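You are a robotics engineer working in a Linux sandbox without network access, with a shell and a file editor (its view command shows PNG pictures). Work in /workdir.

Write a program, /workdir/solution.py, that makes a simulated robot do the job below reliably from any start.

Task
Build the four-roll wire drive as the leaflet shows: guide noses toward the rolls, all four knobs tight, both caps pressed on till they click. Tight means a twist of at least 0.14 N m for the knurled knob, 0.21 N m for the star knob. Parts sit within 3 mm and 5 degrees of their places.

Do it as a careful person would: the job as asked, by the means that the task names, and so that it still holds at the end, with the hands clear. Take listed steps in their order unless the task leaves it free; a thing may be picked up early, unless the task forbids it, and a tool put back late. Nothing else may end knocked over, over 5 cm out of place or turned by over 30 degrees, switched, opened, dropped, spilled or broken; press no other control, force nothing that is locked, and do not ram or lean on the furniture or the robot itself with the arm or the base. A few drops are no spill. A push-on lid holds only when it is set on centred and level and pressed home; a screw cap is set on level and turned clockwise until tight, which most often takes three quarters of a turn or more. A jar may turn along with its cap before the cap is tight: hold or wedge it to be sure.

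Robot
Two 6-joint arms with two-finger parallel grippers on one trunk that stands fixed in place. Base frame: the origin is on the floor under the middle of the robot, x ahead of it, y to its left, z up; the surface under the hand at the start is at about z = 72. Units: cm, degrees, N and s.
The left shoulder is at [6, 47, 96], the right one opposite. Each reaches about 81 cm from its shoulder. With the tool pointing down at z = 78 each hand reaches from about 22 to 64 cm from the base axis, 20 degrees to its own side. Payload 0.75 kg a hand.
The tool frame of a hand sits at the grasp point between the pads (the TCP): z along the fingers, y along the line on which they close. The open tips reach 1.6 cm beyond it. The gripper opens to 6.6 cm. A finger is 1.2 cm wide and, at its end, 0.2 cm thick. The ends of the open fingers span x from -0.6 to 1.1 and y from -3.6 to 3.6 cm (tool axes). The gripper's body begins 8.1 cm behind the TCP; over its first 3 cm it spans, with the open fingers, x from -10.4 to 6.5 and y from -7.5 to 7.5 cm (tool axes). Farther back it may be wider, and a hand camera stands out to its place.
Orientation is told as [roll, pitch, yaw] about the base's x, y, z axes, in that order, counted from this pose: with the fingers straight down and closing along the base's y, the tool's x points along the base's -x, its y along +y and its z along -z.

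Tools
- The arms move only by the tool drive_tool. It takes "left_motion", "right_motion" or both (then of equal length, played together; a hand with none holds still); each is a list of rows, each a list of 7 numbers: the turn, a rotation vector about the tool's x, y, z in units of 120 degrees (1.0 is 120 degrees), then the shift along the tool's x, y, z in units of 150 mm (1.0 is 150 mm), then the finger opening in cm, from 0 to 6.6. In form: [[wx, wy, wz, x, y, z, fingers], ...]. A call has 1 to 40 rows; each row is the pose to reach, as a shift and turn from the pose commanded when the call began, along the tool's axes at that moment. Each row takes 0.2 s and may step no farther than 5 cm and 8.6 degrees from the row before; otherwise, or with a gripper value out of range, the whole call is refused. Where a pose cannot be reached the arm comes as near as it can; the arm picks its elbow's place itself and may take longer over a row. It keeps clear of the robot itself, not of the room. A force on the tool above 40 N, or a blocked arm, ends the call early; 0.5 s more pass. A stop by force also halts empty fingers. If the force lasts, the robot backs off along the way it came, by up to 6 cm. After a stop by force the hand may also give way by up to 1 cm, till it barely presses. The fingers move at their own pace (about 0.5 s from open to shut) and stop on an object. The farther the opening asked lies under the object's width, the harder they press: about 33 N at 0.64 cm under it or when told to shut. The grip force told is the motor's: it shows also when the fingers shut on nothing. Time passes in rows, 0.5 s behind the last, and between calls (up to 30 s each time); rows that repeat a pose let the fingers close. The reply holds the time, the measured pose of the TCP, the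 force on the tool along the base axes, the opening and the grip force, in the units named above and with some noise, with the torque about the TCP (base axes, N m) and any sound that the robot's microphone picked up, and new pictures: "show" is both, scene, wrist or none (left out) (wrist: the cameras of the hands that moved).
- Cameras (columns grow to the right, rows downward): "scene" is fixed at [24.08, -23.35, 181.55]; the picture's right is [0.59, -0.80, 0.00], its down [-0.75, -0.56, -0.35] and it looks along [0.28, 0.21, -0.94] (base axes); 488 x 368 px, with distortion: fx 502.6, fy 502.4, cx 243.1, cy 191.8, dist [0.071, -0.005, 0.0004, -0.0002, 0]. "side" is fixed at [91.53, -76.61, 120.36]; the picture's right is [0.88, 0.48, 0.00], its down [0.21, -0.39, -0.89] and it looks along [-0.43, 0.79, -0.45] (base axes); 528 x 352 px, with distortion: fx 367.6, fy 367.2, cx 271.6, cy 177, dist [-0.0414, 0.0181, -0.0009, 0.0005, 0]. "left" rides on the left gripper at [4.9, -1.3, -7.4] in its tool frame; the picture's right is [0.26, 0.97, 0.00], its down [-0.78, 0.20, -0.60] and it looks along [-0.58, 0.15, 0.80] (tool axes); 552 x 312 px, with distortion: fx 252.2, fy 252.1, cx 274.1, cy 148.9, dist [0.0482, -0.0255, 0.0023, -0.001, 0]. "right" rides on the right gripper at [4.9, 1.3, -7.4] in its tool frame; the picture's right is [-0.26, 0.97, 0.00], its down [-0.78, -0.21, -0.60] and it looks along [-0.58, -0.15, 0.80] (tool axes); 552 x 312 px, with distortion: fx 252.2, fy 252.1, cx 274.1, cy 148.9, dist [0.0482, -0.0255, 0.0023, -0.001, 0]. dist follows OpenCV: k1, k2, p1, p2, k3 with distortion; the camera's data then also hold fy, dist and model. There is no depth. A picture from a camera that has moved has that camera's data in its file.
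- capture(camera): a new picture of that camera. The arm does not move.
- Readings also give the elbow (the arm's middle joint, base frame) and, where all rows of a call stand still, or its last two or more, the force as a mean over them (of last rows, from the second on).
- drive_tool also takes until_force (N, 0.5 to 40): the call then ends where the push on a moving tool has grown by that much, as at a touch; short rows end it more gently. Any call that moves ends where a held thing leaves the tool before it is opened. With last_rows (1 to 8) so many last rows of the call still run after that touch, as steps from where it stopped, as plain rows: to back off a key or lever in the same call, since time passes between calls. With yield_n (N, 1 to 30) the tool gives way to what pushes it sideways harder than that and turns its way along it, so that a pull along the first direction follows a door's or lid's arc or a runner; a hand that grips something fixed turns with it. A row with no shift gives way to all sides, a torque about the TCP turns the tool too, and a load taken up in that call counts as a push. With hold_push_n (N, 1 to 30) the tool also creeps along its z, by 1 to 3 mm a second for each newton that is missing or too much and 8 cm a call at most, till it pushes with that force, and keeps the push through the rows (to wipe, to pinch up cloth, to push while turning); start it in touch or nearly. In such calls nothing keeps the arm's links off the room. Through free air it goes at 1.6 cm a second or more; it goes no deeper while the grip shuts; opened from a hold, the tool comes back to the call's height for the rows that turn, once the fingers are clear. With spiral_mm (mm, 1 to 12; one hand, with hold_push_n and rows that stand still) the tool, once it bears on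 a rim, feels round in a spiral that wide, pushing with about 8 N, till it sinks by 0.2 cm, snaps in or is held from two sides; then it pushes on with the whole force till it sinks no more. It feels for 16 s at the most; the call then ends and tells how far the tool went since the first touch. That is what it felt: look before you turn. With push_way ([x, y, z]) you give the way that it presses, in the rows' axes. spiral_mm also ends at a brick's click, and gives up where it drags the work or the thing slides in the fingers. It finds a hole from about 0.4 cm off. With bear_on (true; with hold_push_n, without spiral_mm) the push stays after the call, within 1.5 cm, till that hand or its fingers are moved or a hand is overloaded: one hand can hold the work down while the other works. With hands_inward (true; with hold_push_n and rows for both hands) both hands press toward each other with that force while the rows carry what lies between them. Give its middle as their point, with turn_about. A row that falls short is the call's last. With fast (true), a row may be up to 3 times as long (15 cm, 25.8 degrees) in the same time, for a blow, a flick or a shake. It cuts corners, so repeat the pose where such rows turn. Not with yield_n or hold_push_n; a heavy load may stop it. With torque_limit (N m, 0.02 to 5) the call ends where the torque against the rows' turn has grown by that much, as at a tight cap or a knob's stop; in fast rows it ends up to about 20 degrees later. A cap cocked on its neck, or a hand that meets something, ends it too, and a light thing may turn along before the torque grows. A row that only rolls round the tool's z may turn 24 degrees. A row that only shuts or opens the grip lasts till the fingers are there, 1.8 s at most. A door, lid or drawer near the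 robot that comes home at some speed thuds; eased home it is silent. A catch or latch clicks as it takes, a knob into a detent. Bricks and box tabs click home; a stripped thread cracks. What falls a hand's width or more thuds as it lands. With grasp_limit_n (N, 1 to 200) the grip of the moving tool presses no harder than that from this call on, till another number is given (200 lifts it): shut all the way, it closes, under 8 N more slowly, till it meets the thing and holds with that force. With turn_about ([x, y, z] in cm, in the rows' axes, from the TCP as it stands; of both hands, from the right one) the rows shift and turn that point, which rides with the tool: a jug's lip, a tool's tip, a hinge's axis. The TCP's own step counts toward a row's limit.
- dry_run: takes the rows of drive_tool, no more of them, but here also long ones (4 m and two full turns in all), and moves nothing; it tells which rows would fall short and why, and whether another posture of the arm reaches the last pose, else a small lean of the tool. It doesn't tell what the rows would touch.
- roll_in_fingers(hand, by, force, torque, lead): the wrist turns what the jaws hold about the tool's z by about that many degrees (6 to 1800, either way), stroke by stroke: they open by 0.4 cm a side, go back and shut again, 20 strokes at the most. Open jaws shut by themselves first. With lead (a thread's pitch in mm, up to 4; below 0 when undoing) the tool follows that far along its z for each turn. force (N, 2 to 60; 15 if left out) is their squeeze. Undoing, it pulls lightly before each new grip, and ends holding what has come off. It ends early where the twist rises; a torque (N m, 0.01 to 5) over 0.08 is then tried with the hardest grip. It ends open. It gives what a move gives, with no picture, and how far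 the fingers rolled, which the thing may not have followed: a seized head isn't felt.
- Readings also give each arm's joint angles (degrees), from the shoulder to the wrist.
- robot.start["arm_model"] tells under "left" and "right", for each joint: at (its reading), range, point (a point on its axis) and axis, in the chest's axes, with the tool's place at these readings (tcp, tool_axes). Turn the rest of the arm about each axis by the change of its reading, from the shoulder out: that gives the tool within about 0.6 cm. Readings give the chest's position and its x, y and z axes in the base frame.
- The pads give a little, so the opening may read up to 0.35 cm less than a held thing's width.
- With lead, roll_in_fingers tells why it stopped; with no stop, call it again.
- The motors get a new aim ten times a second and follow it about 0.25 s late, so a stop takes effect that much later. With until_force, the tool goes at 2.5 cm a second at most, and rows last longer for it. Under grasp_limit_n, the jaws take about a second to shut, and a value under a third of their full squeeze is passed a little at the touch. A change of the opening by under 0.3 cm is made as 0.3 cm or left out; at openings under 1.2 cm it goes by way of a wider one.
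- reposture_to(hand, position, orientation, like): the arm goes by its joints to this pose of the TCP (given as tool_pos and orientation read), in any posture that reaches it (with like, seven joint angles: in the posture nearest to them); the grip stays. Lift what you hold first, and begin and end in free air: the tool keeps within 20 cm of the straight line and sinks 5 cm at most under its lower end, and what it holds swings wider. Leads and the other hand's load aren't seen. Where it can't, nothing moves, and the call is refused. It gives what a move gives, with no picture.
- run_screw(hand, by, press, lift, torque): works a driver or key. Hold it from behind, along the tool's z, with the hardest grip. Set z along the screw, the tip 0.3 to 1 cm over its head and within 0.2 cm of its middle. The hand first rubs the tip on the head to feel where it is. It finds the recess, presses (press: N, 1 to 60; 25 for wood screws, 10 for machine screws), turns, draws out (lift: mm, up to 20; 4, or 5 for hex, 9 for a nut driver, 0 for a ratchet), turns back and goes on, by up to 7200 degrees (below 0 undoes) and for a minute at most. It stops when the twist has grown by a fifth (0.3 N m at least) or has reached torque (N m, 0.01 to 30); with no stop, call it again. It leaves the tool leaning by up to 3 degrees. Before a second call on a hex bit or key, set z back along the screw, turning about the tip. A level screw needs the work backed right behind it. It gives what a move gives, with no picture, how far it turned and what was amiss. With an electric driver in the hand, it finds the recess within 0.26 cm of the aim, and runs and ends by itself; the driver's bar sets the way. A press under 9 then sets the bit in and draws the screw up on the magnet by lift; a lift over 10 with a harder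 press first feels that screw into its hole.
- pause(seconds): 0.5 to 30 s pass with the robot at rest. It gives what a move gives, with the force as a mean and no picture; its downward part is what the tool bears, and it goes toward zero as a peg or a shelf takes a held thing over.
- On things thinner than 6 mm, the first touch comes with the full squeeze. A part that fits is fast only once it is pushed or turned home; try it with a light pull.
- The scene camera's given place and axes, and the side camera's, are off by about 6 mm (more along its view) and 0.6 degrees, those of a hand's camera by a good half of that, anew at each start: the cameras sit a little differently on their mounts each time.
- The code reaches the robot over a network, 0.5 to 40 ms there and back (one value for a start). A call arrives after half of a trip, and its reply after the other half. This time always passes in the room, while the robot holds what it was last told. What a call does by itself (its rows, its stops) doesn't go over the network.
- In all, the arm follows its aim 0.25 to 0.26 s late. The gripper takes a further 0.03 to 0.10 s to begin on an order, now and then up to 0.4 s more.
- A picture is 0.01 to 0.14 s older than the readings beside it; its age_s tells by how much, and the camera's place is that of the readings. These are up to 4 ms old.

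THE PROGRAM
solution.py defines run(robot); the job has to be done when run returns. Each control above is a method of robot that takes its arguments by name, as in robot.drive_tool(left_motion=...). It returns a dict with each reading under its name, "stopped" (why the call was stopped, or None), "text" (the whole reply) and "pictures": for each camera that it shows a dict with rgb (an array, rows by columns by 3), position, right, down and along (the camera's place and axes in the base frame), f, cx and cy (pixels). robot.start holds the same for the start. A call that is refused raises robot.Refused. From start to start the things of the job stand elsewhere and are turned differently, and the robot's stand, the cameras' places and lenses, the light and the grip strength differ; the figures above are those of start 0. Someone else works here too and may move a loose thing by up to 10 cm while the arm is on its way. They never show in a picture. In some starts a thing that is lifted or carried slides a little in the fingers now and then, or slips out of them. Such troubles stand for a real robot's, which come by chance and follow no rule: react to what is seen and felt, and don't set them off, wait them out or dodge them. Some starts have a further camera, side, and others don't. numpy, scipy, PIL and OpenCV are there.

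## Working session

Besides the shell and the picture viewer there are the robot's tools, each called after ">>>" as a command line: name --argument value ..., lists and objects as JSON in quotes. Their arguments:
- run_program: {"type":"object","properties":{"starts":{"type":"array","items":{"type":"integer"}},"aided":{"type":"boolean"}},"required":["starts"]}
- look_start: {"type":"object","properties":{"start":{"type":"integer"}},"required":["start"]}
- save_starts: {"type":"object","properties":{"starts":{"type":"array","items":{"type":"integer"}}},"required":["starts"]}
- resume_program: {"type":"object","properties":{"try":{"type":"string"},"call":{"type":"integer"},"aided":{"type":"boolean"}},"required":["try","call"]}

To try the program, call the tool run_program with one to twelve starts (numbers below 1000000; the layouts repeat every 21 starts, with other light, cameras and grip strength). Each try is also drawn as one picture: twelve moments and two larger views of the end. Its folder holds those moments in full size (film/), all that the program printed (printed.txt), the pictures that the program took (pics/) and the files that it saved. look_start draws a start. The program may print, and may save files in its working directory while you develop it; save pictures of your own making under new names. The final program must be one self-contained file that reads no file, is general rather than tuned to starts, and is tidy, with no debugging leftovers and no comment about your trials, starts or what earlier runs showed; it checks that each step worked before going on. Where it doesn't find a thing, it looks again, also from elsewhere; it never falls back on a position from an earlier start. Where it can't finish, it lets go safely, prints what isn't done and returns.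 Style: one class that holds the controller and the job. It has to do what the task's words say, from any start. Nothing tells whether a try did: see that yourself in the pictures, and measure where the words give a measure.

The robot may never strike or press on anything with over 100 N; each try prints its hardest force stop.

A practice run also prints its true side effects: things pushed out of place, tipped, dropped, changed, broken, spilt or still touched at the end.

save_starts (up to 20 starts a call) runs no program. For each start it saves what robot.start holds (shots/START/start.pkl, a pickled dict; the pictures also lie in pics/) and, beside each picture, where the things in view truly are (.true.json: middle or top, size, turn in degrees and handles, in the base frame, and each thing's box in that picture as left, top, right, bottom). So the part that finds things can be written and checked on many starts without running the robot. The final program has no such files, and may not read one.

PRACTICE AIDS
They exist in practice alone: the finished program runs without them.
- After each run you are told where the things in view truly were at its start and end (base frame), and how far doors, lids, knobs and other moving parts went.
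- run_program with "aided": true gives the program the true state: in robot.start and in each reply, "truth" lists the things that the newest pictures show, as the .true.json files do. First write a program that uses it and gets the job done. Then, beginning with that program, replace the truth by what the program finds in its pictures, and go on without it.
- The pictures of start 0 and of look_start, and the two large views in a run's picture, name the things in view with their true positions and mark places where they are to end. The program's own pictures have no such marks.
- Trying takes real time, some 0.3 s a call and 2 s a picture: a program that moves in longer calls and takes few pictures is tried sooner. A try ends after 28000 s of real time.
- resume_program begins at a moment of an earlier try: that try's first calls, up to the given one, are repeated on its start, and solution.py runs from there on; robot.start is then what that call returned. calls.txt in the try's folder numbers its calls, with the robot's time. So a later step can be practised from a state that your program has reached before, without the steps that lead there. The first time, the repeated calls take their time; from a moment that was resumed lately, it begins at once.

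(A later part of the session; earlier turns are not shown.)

View /workdir/tmp/a.png

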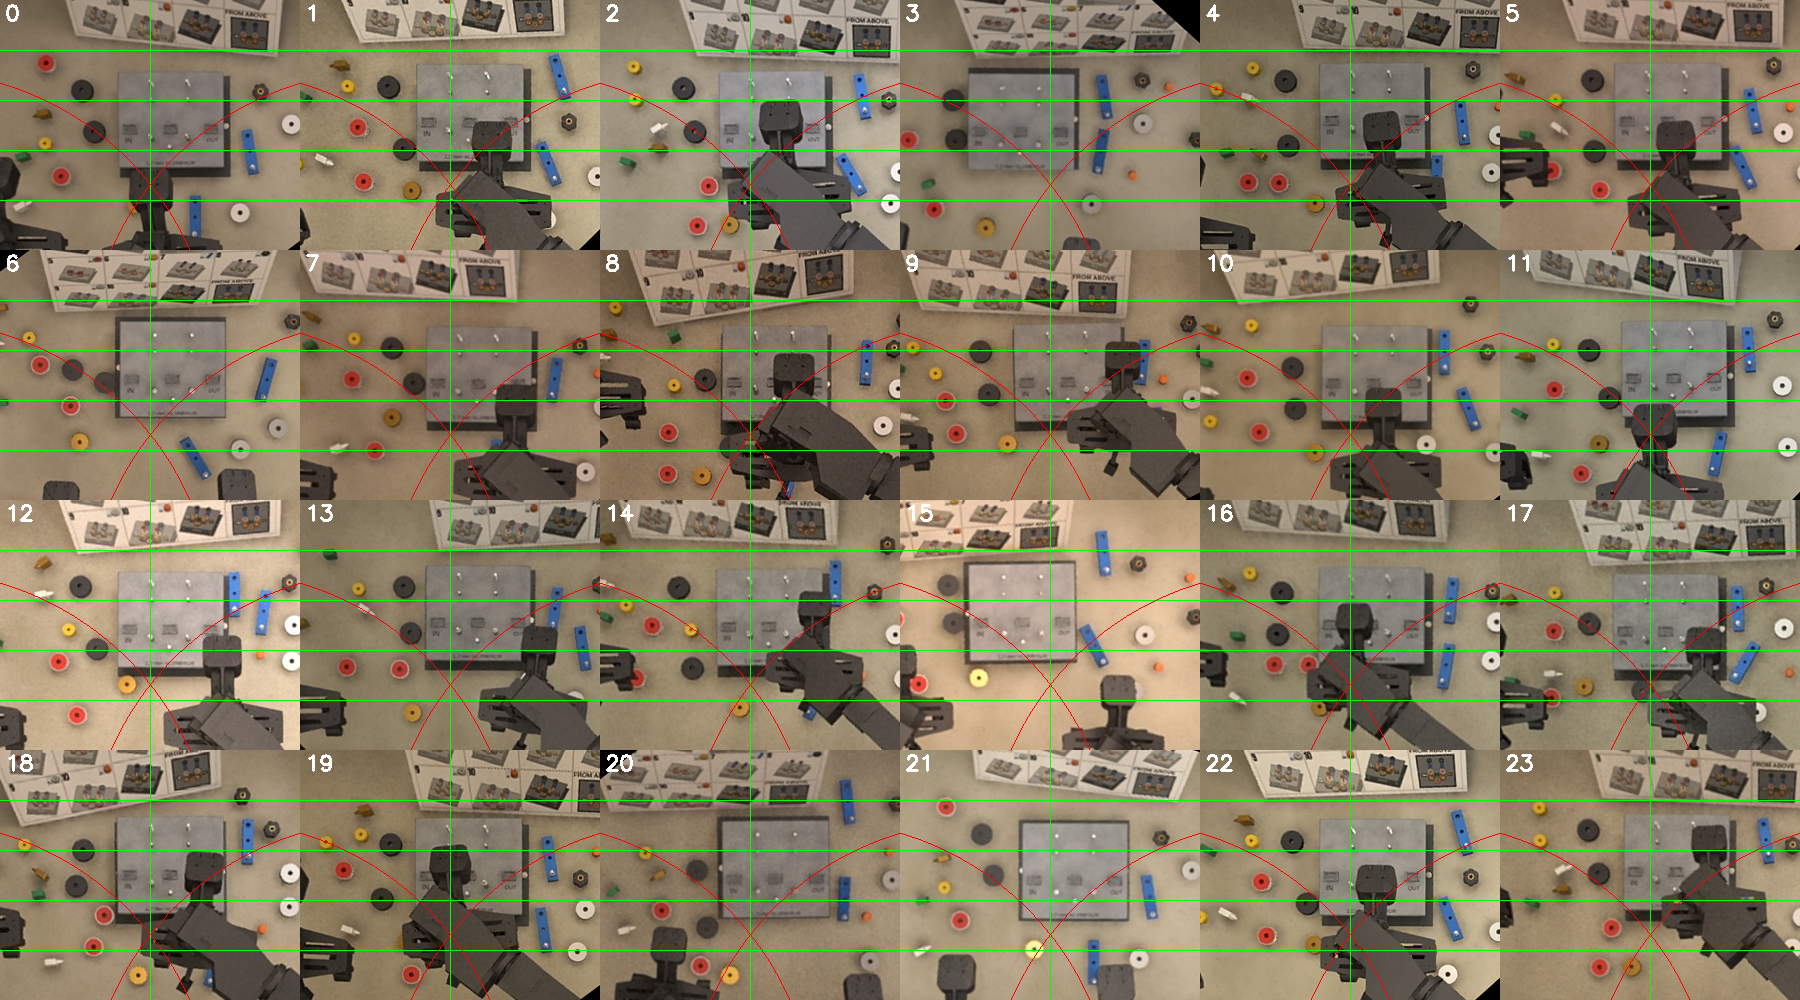

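```bash
cd /workdir; cat > base.py <<'E'
import numpy as np, pickle, time
from scipy.spatial.transform import Rotation as Rot
R0=np.diag([-1.,1,-1])
SH={'left':np.array([6,47,96.]),'right':np.array([6,-47,96.])}
def ori(psi,th): return Rot.from_euler('ZY',[psi,-th],degrees=True).as_matrix()@R0
def radial(h,p): return np.degrees(np.arctan2(p[1]-SH[h][1],p[0]-SH[h][0]))
class X:
    def __init__(s,robot):
        s.r=robot; s.last=robot.start; s.log=[('start',{},robot.start)]
        s.cmd={}; s.g={}
        for h in SH:
            p,R=s.pose(h); s.cmd[h]=(p,R if robot.start['time']>0 else R0.copy()); s.g[h]=6.6
    def pose(s,h):
        return np.array(s.last[h+'_tool_pos']),Rot.from_euler('xyz',s.last[h+'_orientation'],degrees=True).as_matrix()@R0
    def call(s,name,**k):
        t=time.time(); o=getattr(s.r,name)(**k); s.log.append((name,dict(k,cmd=dict(s.cmd)),o))
        if 'left_tool_pos' in o: s.last=o
        s.dt=time.time()-t
        return o
    def rows(s,h,p,R,g,step=3.,ang=7.,hold=0):
        p0,Rc=s.cmd[h]; d=Rc.T@(np.array(p)-p0); w=Rot.from_matrix(Rc.T@R).as_rotvec(degrees=True)
        n=max(1,int(np.ceil(max(np.linalg.norm(d)/step,np.linalg.norm(w)/ang))))
        return [[*map(float,w*min(1,i/n)/120),*map(float,d*min(1,i/n)/15),float(g)] for i in range(1,n+1+hold)]
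    def go(s,h,p,R=None,g=None,step=3.,hold=0,say=True,**k):
        if R is None: R=s.cmd[h][1]
        if g is None: g=s.g[h]
        rows=s.rows(h,p,R,g,step,hold=hold); s.cmd[h]=(np.array(p,float),R); s.g[h]=g
        o=s.call('drive_tool',**{h+'_motion':rows},**k)
        q,Q=s.pose(h)
        if say: print(len(s.log)-1,h,'cmd',np.round(p,2),'err',np.round(q-p,2),np.round(Rot.from_matrix(Q@R.T).as_rotvec(degrees=True),2),'F',o[h+'_force'],o[h+'_torque'],'w',o[h+'_width'],o[h+'_finger_force'],'q',o[h+'_joint angles'],o['stopped'],'t',o['time'],'dt %.1f'%s.dt)
        return o
    def save(s): pickle.dump(s.log,open('log.pkl','wb'))
E
cat > e1.py <<'E'
def run(robot):
    x=X(robot)
    h='right'
    x.go('left',[30,25,100],ori(-20,0))
    for p,psi,th in [([45,-8,92],30,10),([52,-4,88],43,25),([52,-4,84],43,30),([50,-4,84],0,40),([58,-2,86],40,48),([52,-10,84],20,15),([60,-12,96],10,50),([62,-8,92],10,55),([60,-12,102],10,50),([50,-20,90],20,0),([50,-20,80],20,0),([56,-29,78],20,0),([61,-23,79],20,15),([51,-34,78],20,0),([45,-15,92],20,0),([38,0,84],50,0),([39,3,77],55,15)]:
        o=x.go(h,p,ori(psi,th),show='wrist')
    print(o['text'])
    x.go(h,[35,-10,92],ori(60,30))
    x.go(h,[32,-25,95],ori(20,0))
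    h='left'
    for p,psi,th in [([45,20,90],-30,0),([45,19,78],-30,0),([41,26,80],-30,0),([49,26,80],-30,0),([52,22,79],-30,0),([58,23,80],-30,10),([54,12,79],-30,20),([50,20,92],-30,0)]:
        o=x.go(h,p,ori(psi,th),show='wrist')
    x.go(h,[32,8,90],ori(0,0))
    x.go('right',[30,-12,90],ori(90,40),show='wrist')
    x.go(h,[32,8,90],ori(-90,0),show='both')
    x.go(h,[32,8,90],ori(-90,0),g=0,show='both')
    x.go('right',[30,-12,90],ori(90,40),g=0,show='wrist')
    o=x.call('capture',camera='side'); print(o.keys(),o['text'])
    o=x.call('dry_run',right_motion=x.rows('right',[62.5,-0.5,80],ori(40,45),3)); print(o)
    x.save()
E
cat base.py e1.py > solution.py
```

```text
(no output)
```

>>> run_program --starts '[0]' --aided true

```text
start 0: the program ran to its end; ended at 54 s after 35 calls; force stops 0; side effects: none; picture: runs/004_start0/film.png
truly, at the start (base frame, cm): motor pinion middle [39.8, 3.7, 72.5], turned -59.0 degrees; inlet wire guide middle [39.7, 26.4, 73.3], turned -64.0 degrees; middle wire guide middle [49.6, 26.6, 73.3], turned -71.0 degrees; outlet wire guide middle [58.3, 22.8, 73.3], turned -75.0 degrees; drive gear middle [54.9, 12.2, 72.5], turned -112.0 degrees; drive roll middle [45.6, 18.9, 72.6], turned -103.0 degrees; pressure arm middle [37.0, -8.6, 73.5], turned -90.0 degrees; pressure roll middle [37.9, -18.0, 72.6], turned -85.0 degrees; drive gear middle [63.5, 14.6, 72.5], turned -85.0 degrees; drive roll middle [69.0, 21.9, 72.6], turned -77.0 degrees; pressure arm middle [50.6, -20.1, 73.5], turned -81.0 degrees; pressure roll middle [56.1, -28.7, 72.6], turned -97.0 degrees; knurled knob middle [52.4, 22.1, 72.7], turned -87.0 degrees; star knob middle [62.7, -22.3, 73.0], turned -113.0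 degrees; axle cap middle [51.3, -34.3, 72.7], turned -69.0 degrees; knurled knob middle [48.2, 38.4, 72.7], turned -73.0 degrees
truly, at the end (base frame, cm): motor pinion middle [39.8, 3.7, 72.5], turned -59.0 degrees; inlet wire guide middle [39.7, 26.4, 73.3], turned -64.0 degrees; middle wire guide middle [49.6, 26.6, 73.3], turned -71.0 degrees; outlet wire guide middle [58.3, 22.8, 73.3], turned -75.0 degrees; drive gear middle [54.9, 12.2, 72.5], turned -112.0 degrees; drive roll middle [45.6, 18.9, 72.6], turned -103.0 degrees; pressure arm middle [37.0, -8.6, 73.5], turned -90.0 degrees; pressure roll middle [37.9, -18.0, 72.6], turned -85.0 degrees; drive gear middle [63.5, 14.6, 72.5], turned -85.0 degrees; drive roll middle [69.0, 21.9, 72.6], turned -77.0 degrees; pressure arm middle [50.6, -20.1, 73.5], turned -81.0 degrees; pressure roll middle [56.1, -28.7, 72.6], turned -97.0 degrees; knurled knob middle [52.4, 22.1, 72.7], turned -87.0 degrees; star knob middle [62.7, -22.3, 73.0], turned -113.0 degrees; axle cap middle [51.3, -34.3, 72.7], turned -69.0 degrees; knurled knob middle [48.2, 38.4, 72.7], turned -73.0 degrees
d [ 30 -12  90] err [-0.32 -0.1   0.37] [-0.2   0.38  0.42] F [0.2, 0.3, 2.3] [-0.02, 0.01, -0.06] w 0.0 23.0 q [42.8, 7.1, 0.0, 123.0, 56.8, 34.7, -91.4] None t 54.1 dt 0.8
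dict_keys(['stopped', 'text', 'taken', 'truth', 'pictures']) taken
{'stopped': None, 'text': 'every row is in reach', 'every row is in reach': '', 'truth': [{'name': 'motor pinion', 'centre': [39.8, 3.7, 72.5], 'size': [3.5, 3.5, 1.0], 'yaw': -59.0, 'tilt': 0, 'foot_top_z': [72.0, 73.0]}, {'name': 'inlet wire guide', 'centre': [39.7, 26.4, 73.3], 'size': [3.5, 1.2, 2.6], 'yaw': -64.0, 'tilt': 0, 'foot_top_z': [72.0, 74.6]}, {'name': 'middle wire guide', 'centre': [49.6, 26.6, 73.3], 'size': [2.2, 1.2, 2.6], 'yaw': -71.0, 'tilt': 0, 'foot_top_z': [72.0, 74.6]}, {'name': 'outlet wire guide', 'centre': [58.3, 22.8, 73.3], 'size': [3.5, 1.2, 2.6], 'yaw': -75.0, 'tilt': 0, 'foot_top_z': [72.0, 74.6]}, {'name': 'drive gear', 'centre': [54.9, 12.2, 72.5], 'size': [4.3, 4.3, 1.0], 'yaw': -112.0, 'tilt': 0, 'foot_top_z': [72.0, 73.0]}, {'name': 'drive roll', 'centre': [45.6, 18.9, 72.6], 'size': [4.0, 4.0, 1.2], 'yaw': -103.0, 'tilt': 0, 'foot_top_z': [72.0, 73.2]}, {'name': 'pressure arm', 'centre': [37.0, -8.6, 73.5], 'size': [2.2, 9.1, 3.0], 'yaw': -90.0, 'tilt': 0, 'foot_top_z': [72.0, 75.0]}, {'name': 'pressure roll', 'centre': [37.9, -18.0, 72.6], 'size': [4.0, 4.0, 1.2], 'yaw': -85.0, 'tilt': 0, 'foot_top_z': [72.0, 73.2]}, {'name': 'drive gear', 'centre': [63.5, 14.6, 72.5], 'size': [4.3, 4.3, 1.0], 'yaw': -85.0, 'tilt': 0, 'foot_top_z': [72.0, 73.0]}, {'name': 'drive roll', 'centre': [69.0, 21.9, 72.6], 'size': [4.0, 4.0, 1.2], 'yaw': -77.0, 'tilt': 0, 'foot_top_z': [72.0, 73.2]}, {'name': 'pressure arm', 'centre': [50.6, -20.1, 73.5], 'size': [2.2, 9.1, 3.0], 'yaw': -81.0, 'tilt': 0, 'foot_top_z': [72.0, 75.0]}, {'name': 'pressure roll', 'centre': [56.1, -28.7, 72.6], 'size': [4.0, 4.0, 1.2], 'yaw': -97.0, 'tilt': 0, 'foot_top_z': [72.0, 73.2]}, {'name': 'knurled knob',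 'centre': [52.4, 22.1, 72.7], 'size': [2.6, 2.6, 1.4], 'yaw': -87.0, 'tilt': 0, 'foot_top_z': [72.0, 73.4]}, {'name': 'star knob', 'centre': [62.7, -22.3, 73.0], 'size': [3.2, 3.2, 2.0], 'yaw': -113.0, 'tilt': 0, 'foot_top_z': [72.0, 74.0]}, {'name': 'axle cap', 'centre': [51.3, -34.3, 72.7], 'size': [1.8, 1.8, 1.4], 'yaw': -69.0, 'tilt': 0, 'foot_top_z': [72.0, 73.4]}, {'name': 'knurled knob', 'centre': [48.2, 38.4, 72.7], 'size': [2.6, 2.6, 1.4], 'yaw': -73.0, 'tilt': 0, 'foot_top_z': [72.0, 73.4]}], 'pictures': {}}
```

```bash
cd /workdir; ls runs runs/*; 
```

```text
runs:
003_start12
004_start0

runs/003_start12:
pics

runs/004_start0:
calls.txt
film
film.png
log.pkl
pics
printed.txt
solution.py
```

```bash
cd /workdir; cut -c1-260 runs/004_start0/printed.txt | head -60; head -5 runs/004_start0/calls.txt | cut -c1-300; ls runs/004_start0/pics runs/004_start0/film | head -120 | tr '\n' ' '; df -h /workdir; cat > mont.py <<'E'
import sys,cv2,numpy as np,glob
def mont(files,out,cols=3,scale=1.15,flip=True):
    L=[]
    for f in files:
        im=cv2.imread(f)
        if flip and ('left' in f or 'right' in f): im=im[::-1,::-1]
        im=cv2.resize(im,(int(552*scale),int(312*scale)),interpolation=cv2.INTER_CUBIC).copy()
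        cv2.putText(im,f.split('/')[-1][:-4],(5,20),0,.6,(0,255,255),2); L.append(im)
    while len(L)%cols: L.append(L[0]*0)
    cv2.imwrite(out,np.vstack([np.hstack(L[i:i+cols]) for i in range(0,len(L),cols)]))
if __name__=='__main__':
    d,a,b=sys.argv[1],int(sys.argv[2]),int(sys.argv[3])
    cols=int(sys.argv[4]) if len(sys.argv)>4 else 3
    out=sys.argv[5] if len(sys.argv)>5 else 'tmp/a.png'
    fs=[f for f in sorted(glob.glob(f'runs/{d}*/pics/*.png')) if a<=int(f.split('/')[-1].split('_')[0])<=b]
    mont(fs,out,cols,3.45/cols)
E
python3 mont.py 004 1 12; python3 mont.py 004 13 40 4 tmp/b.png
```

```text
1 left cmd [ 30  25 100] err [-0.16 -0.23  0.06] [0.97 0.92 0.09] F [1.9, -2.5, 0.5] [0.03, 0.01, 0.09] w 6.59 0.0 q [43.0, -4.2, 0.0, 106.3, 0.0, 79.2, 23.1] None t 1.7 dt 0.7
2 right cmd [45 -8 92] err [-0.61 -0.26 -0.25] [-0.92  1.2  -0.03] F [-3.5, -3.0, -0.7] [-0.03, 0.02, -0.05] w 6.59 0.1 q [46.2, 35.4, 0.0, 65.2, -2.7, 71.4, 16.8] None t 3.8 dt 1.3
3 right cmd [52 -4 88] err [-0.67 -0.16 -0.35] [-1.23  1.59 -0.12] F [-4.2, -3.4, 0.5] [-0.05, 0.04, -0.03] w 6.59 0.2 q [43.4, 44.9, 0.0, 58.6, 0.0, 53.5, 0.5] None t 5.2 dt 1.2
4 right cmd [52 -4 84] err [-0.47  0.11  0.02] [-0.96  1.15  0.55] F [0.3, 0.9, 1.6] [-0.02, 0.02, 0.02] w 6.59 0.1 q [43.4, 45.0, 0.0, 67.4, 0.3, 39.2, -0.4] None t 6.1 dt 0.9
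5 right cmd [50 -4 84] err [-0.35 -0.42 -0.38] [-0.86  1.09  0.3 ] F [-3.2, -4.2, 0.2] [0.02, 0.01, 0.05] w 6.59 0.0 q [53.9, 46.5, 0.0, 69.5, -43.4, 48.1, 78.5] None t 8.0 dt 1.5
6 right cmd [58 -2 86] err [-0.68 -0.18 -0.79] [-1.62  1.38  0.33] F [-4.2, -3.4, 1.6] [-0.08, 0.06, 0.0] w 6.59 0.1 q [41.4, 48.6, 0.0, 65.6, -3.2, 20.0, 3.5] None t 9.7 dt 1.0
7 right cmd [ 52 -10  84] err [-0.77 -0.15 -1.49] [-1.37  1.73  0.93] F [0.1, -1.0, -1.2] [0.02, -0.02, 0.07] w 6.59 0.2 q [40.9, 47.0, 0.0, 62.8, -5.8, 58.5, 22.3] None t 11.5 dt 1.1
8 right cmd [ 60 -12  96] err [-0.35  0.16 -1.62] [-1.22  2.21  0.5 ] F [4.0, 3.6, -0.3] [-0.04, 0.01, -0.01] w 6.59 0.0 q [39.9, 35.7, 0.0, 71.8, -39.4, 35.8, 53.9] None t 13.3 dt 1.2
9 right cmd [62 -8 92] err [-0.39 -0.42 -0.6 ] [-1.08  1.63 -0.05] F [-3.1, -2.7, 0.8] [-0.04, 0.01, -0.01] w 6.59 0.0 q [42.1, 44.7, 0.0, 64.3, -51.1, 33.7, 66.0] None t 14.3 dt 0.8
10 right cmd [ 60 -12 102] err [-0.25  0.36 -2.34] [-1.61  2.44  0.32] F [-0.2, 0.6, -2.0] [0.02, 0.02, -0.04] w 6.59 0.2 q [40.1, 33.8, 0.0, 64.8, -33.1, 43.5, 45.7] None t 15.6 dt 0.9
11 right cmd [ 50 -20  90] err [-0.47 -0.01 -0.09] [-0.79  0.99  0.2 ] F [-3.8, -2.4, -0.6] [-0.01, -0.04, -0.01] w 6.59 0.0 q [31.8, 36.0, 0.0, 67.2, -0.1, 78.0, 11.6] None t 17.8 dt 1.3
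12 right cmd [ 50 -20  80] err [-0.34  0.18  0.19] [-0.46  0.68  0.3 ] F [0.6, -0.6, 1.1] [0.0, 0.03, -0.02] w 6.59 0.1 q [31.9, 43.4, 0.0, 73.4, 0.0, 64.0, 11.6] None t 19.1 dt 0.9
13 right cmd [ 56 -29  78] err [-0.48 -0.2  -0.14] [-0.48  1.32  0.  ] F [-3.9, -1.1, 0.7] [0.0, -0.04, -0.03] w 6.59 0.0 q [19.8, 48.4, 0.0, 68.6, 0.0, 64.4, -0.3] None t 20.5 dt 1.2
14 right cmd [ 61 -23  79] err [-0.5  -0.49 -0.26] [-0.51  1.94  0.35] F [-4.6, -1.5, 0.4] [-0.02, 0.05, 0.04] w 6.59 0.2 q [23.5, 51.8, 0.0, 61.2, -0.7, 54.1, 3.5] None t 21.7 dt 0.9
15 right cmd [ 51 -34  78] err [-0.44  0.22 -0.66] [-0.34  1.79  0.2 ] F [3.1, 1.2, -1.9] [0.02, -0.07, -0.02] w 6.59 0.0 q [16.5, 38.7, 0.0, 89.1, 0.2, 54.1, -3.9] None t 23.2 dt 1.0
16 right cmd [ 45 -15  92] err [-0.29 -0.27 -0.05] [-0.64  1.15  0.5 ] F [-3.0, -3.9, -0.2] [-0.01, -0.03, 0.06] w 6.59 0.0 q [39.3, 32.6, 0.0, 69.2, 0.2, 79.5, 18.6] None t 25.5 dt 1.4
17 right cmd [38  0 84] err [-0.29 -0.75 -0.35] [-1.01  0.98 -0.1 ] F [-2.8, -4.6, 0.1] [0.0, -0.05, -0.02] w 6.59 0.1 q [55.5, 51.7, 0.0, 50.4, 0.2, 79.3, 5.5] None t 27.4 dt 1.1
18 right cmd [39  3 77] err [ 0.05 -0.4   0.25] [-0.84  0.71 -0.48] F [0.2, 0.6, 1.0] [-0.03, 0.06, -0.03] w 6.59 0.1 q [56.4, 53.2, 0.0, 61.6, -0.4, 51.3, 2.1] None t 28.5 dt 1.0
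time: 28.5
left_tool_pos: [29.79, 24.95, 100.09]
left_orientation: [0.5, 1.2, -19.9]
left_force: [1.3, -0.7, -0.7]
left_torque: [0.01, -0.02, 0.04]
left_width: 6.59
left_finger_force: 0.0
left_joint angles: [42.8, -4.6, 0.0, 106.7, 0.0, 79.1, 22.8]
left_elbow: [8.61, 44.61, 126.38]
right_tool_pos: [39.05, 2.6, 77.25]
right_orientation: [0.1, -13.9, 54.5]
right_force: [0.2, 0.6, 1.0]
right_torque: [-0.03, 0.06, -0.03]
right_width: 6.59
right_finger_force: 0.1
right_joint angles: [56.4, 53.2, 0.0, 61.6, -0.4, 51.3, 2.1]
right_elbow: [21.28, -23.99, 109.2]
right joints allow a turn about the tool's z of: [170.0, -170.0]
chest position: [0.0, -0.01, 95.99]
chest axes: [[1.0, 0.0, 0.0], [0.0, 1.0, 0.0], [0.0, 0.0, 1.0]]
19 right cmd [ 35 -10  92] err [-0.38  0.   -0.54] [-1.3   1.36  0.19] F [1.6, 2.8, 0.0] [-0.02, 0.02, -0.02] w 6.59 0.1 q [50.1, 11.2, 0.0, 109.4, 9.9, 32.1, -17.1] None t 30.5 dt 1.0
20 right cmd [ 32 -25  95] err [-0.36  0.   -0.21] [-0.99  1.23  1.01] F [0.6, 1.0, -0.6] [0.03, -0.02, 0.01] w 6.59 0.0 q [40.6, 1.0, 0.0, 110.8, 0.0, 69.8, 19.6] None t 32.6 dt 0.9
21 left cmd [45 20 90] err [-0.54  0.04  0.13] [ 0.64  0.9  -0.1 ] F [-3.9, 1.6, -0.4] [-0.01, -0.01, 0.05] w 6.59 0.2 q [35.0, 27.3, 0.0, 81.9, 0.0, 72.0, 4.9] None t 34.5 dt 1.3
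22 left cmd [45 19 78] err [0.03 0.36 0.52] [ 0.34  0.38 -0.1 ] F [0.2, -0.1, 1.0] [0.03, 0.01, -0.04] w 6.59 0.1 q [35.3, 38.7, 0.0, 86.2, -0.1, 55.6, 5.2] None t 36.0 dt 1.0
23 left cmd [41 26 80] err [-0.41  0.01 -0.5 ] [ 0.89  1.34 -0.  ] F [3.5, -1.8, -1.7] [-0.01, 0.01, 0.04] w 6.59 0.2 q [31.3, 27.3, 0.0, 105.7, -0.1, 48.6, 1.2] None t 37.1 dt 0.8
24 left cmd [49 26 80] err [-0.61  0.08  0.07] [ 0.5   0.87 -0.1 ] F [-2.7, 1.6, 0.3] [-0.02, -0.06, 0.05] w 6.59 0.1 q [26.3, 36.4, 0.0, 87.2, -0.1, 57.5, -3.8] None t 38.4 dt 0.9
25 left cmd [52 22 79] err [-0.36  0.41 -0.03] [ 0.55  0.95 -0.3 ] F [-3.9, 2.5, 0.2] [0.02, -0.02, -0.05] w 6.59 0.0 q [28.3, 45.6, 0.0, 71.8, 0.0, 63.8, -2.0] None t 39.4 dt 0.8
26 left cmd [58 23 80] err [-0.69  0.06 -0.16] [ 0.71  1.43 -0.02] F [-4.0, 1.0, 1.2] [0.02, 0.03, 0.02] w 6.59 0.1 q [24.7, 47.9, 0.0, 65.8, 1.0, 58.0, -5.8] None t 40.5 dt 0.9
27 left cmd [54 12 79] err [-0.65  0.04 -0.77] [ 1.01  1.73 -0.6 ] F [3.4, -2.3, -0.5] [0.02, 0.04, -0.04] w 6.59 0.0 q [37.1, 48.2, 0.0, 70.2, -2.9, 43.7, 8.3] None t 41.8 dt 1.0
28 left cmd [50 20 92] err [-0.39 -0.09 -1.41] [ 1.48  2.15 -0.3 ] F [0.3, -0.9, -1.3] [-0.02, -0.04, 0.02] w 6.59 0.0 q [31.9, 37.0, 0.0, 64.1, -0.1, 81.5, 1.5] None t 43.5 dt 1.1
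29 left cmd [32  8 90] err [-0.08  0.54 -0.54] [ 1.7   1.2  -0.32] F [2.3, -3.4, 0.1] [0.02, 0.01, -0.06] w 6.59 0.1 q [56.0, 27.3, 0.0, 83.3, 0.1, 71.6, 55.6] None t 45.8 dt 0.9
30 right cmd [ 30 -12  90] err [-0.32 -0.16  0.32] [-0.6   0.31  0.26] F [-1.5, -0.9, 0.4] [-0.03, -0.01, -0.03] w 6.59 0.1 q [43.0, 7.0, 0.0, 123.0, 55.9, 34.4, -90.4] None t 48.7 dt 2.0
31 left cmd [32  8 90] err [-0.12  0.52 -0.45] [1.8  1.11 0.52] F [-1.0, 1.0, -0.1] [-0.04, -0.02, 0.03] w 6.59 0.1 q [56.1, 27.2, 0.0, 83.2, -0.1, 71.7, -33.3] None t 51.8 dt 1.9
32 left cmd [32  8 90] err [-0.1   0.51 -0.44] [1.8  1.01 0.42] F [-0.6, -1.1, -1.8] [0.0, 0.02, 0.03] w 0.0 23.5 q [56.1, 27.2, 0.0, 83.2, -0.2, 71.7, -33.4] None t 52.9 dt 0.9
33 right cmd [ 30 -12  90] err [-0.32 -0.1   0.37] [-0.2   0.38  0.42] F [0.2, 0.3, 2.3] [-0.02, 0.01, -0.06] w 0.0 23.0 q [42.8, 7.1, 0.0, 123.0, 56.8, 34.7, -91.4] None t 54.1 dt 0.8
dict_keys(['stopped', 'text', 'taken', 'truth', 'pictures']) taken
{'stopped': None, 'text': 'every row is in reach', 'every row is in reach': '', 'truth': [{'name': 'motor pinion', 'centre': [39.8, 3.7, 72.5], 'size': [3.5, 3.5, 1.0], 'yaw': -59.0, 'tilt': 0, 'foot_top_z': [72.0, 73.0]}, {'name': 'inlet wire guide', 'centre'
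1 1.7 s drive_tool
2 3.8 s drive_tool
3 5.2 s drive_tool
4 6.1 s drive_tool
5 8.0 s drive_tool
runs/004_start0/film: 00_0s.png 01_5s.png 02_11s.png 03_18s.png 04_23s.png 05_29s.png 06_34s.png 07_41s.png 08_46s.png 09_52s.png 10_53s.png 11_54s.png  runs/004_start0/pics: 000_left.json 000_left.png 000_right.json 000_right.png 000_scene.json 000_scene.png 000_side.json 000_side.png 002_right.json 002_right.png 003_right.json 003_right.png 005_right.json 005_right.png 006_right.json 006_right.png 007_right.json 007_right.png 008_right.json 008_right.png 010_right.json 010_right.png 011_right.json 011_right.png 012_right.json 012_right.png 013_right.json 013_right.png 015_right.json 015_right.png 016_right.json 016_right.png 017_right.json 017_right.png 018_right.json 018_right.png 020_right.json 020_right.png 021_right.json 021_right.png 022_right.json 022_right.png 026_left.json 026_left.png 028_left.json 028_left.png 029_left.json 029_left.png 030_left.json 030_left.png 031_left.json 031_left.png 032_left.json 032_left.png 034_left.json 034_left.png 035_left.json 035_left.png 038_right.json 038_right.png 039_left.json 039_left.png 039_scene.json 039_scene.png 040_left.json 040_left.png 040_scene.json 040_scene.png 041_right.json 041_right.png 042_side.json 042_side.png Filesystem      Size  Used Avail Use% Mounted on
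/dev/vda        252G  1.5G   80G   2% /
```

View /workdir/tmp/a.png

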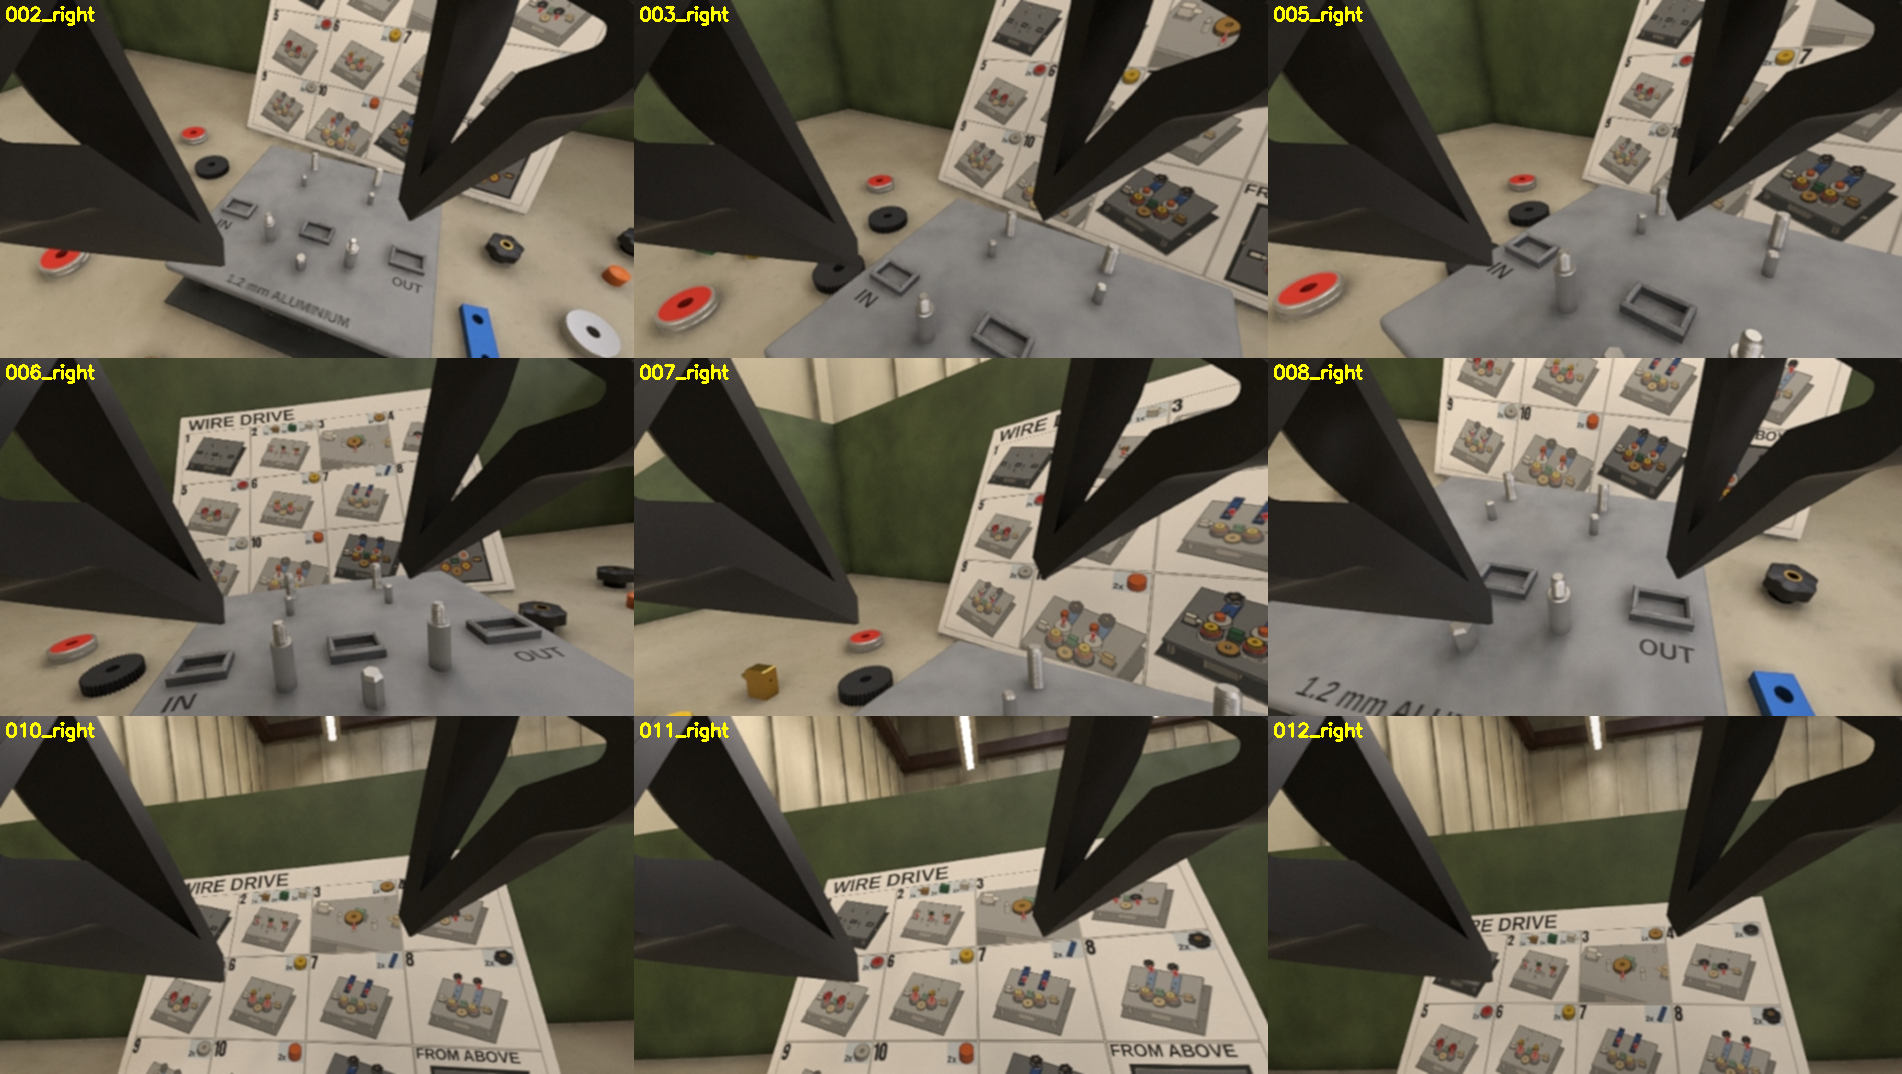

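View /workdir/tmp/b.png

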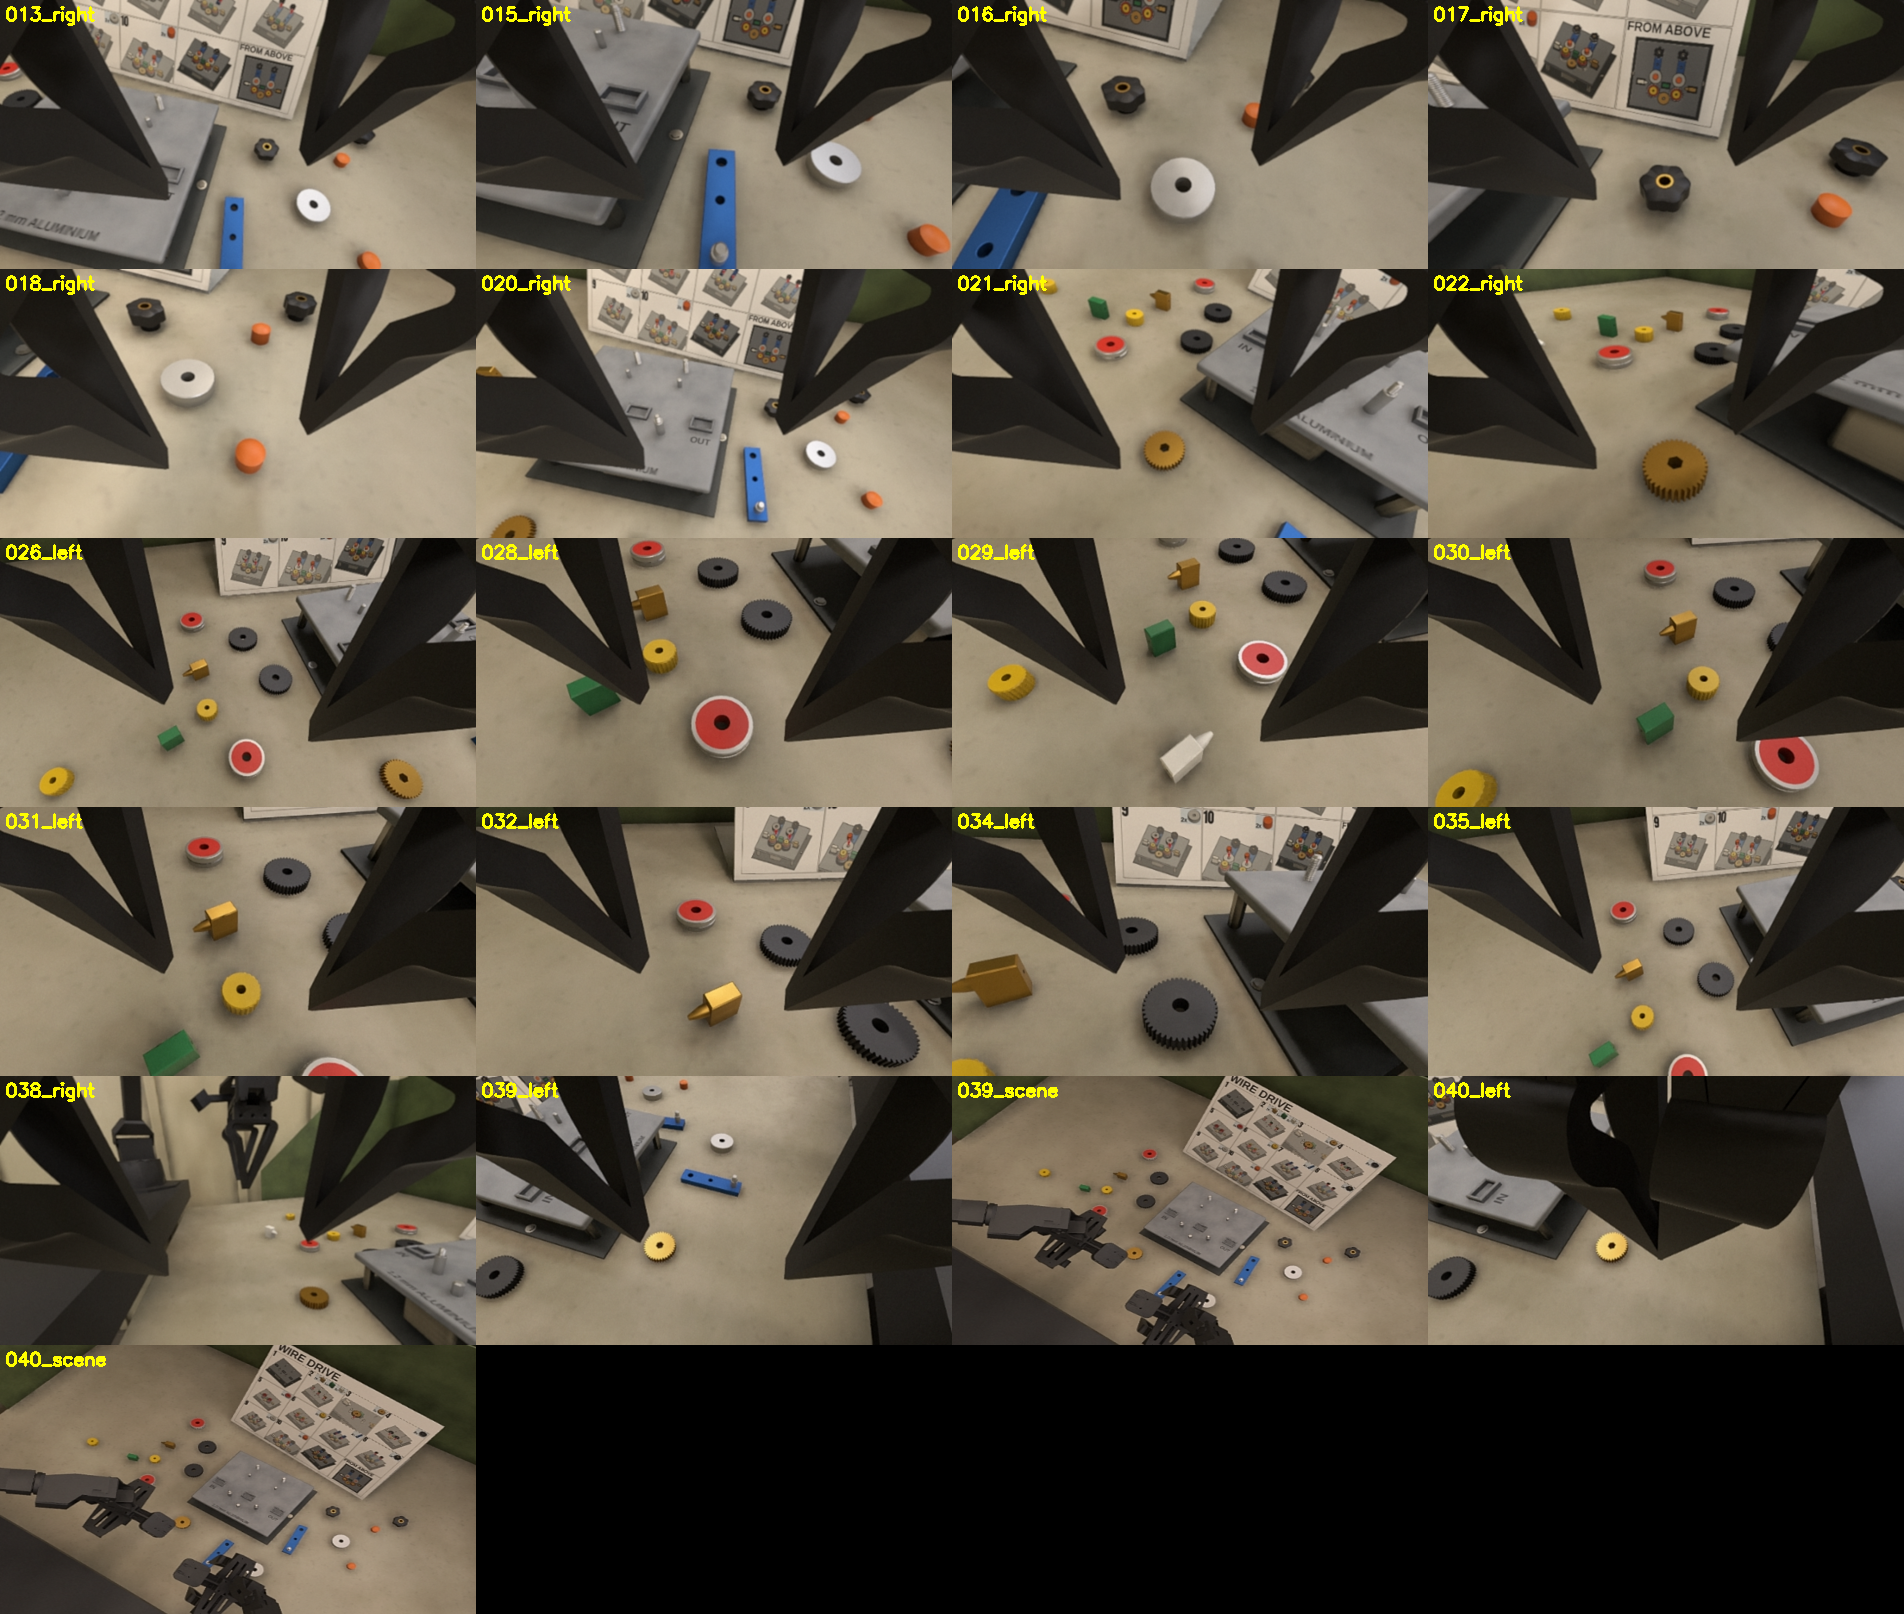

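```bash
cd /workdir; cat > crop.py <<'E'
import sys,cv2,numpy as np
def crop(f,x0,y0,x1,y1,W=620,H=None):
    im=cv2.imread(f)
    if 'left' in f or 'right' in f: im=im[::-1,::-1]
    c=im[y0:y1,x0:x1]; s=W/c.shape[1]
    return cv2.resize(c,(W,H or int(c.shape[0]*s)),interpolation=cv2.INTER_CUBIC)
E
python3 -c "
from crop import *
d='runs/004_start0/pics/'
a=[crop(d+'006_right.png',130,170,490,310,1860)]
a.append(np.hstack([crop(d+'017_right.png',200,30,340,130),crop(d+'005_right.png',410,120,550,220),crop(d+'007_right.png',330,180,470,280)]))
a.append(np.hstack([crop(d+'022_right.png',215,180,355,280),crop(d+'034_left.png',195,190,335,290),crop(d+'017_right.png',205,165,345,265)]))
cv2.imwrite('tmp/a.png',np.vstack(a))
"
```

```text
(no output)
```

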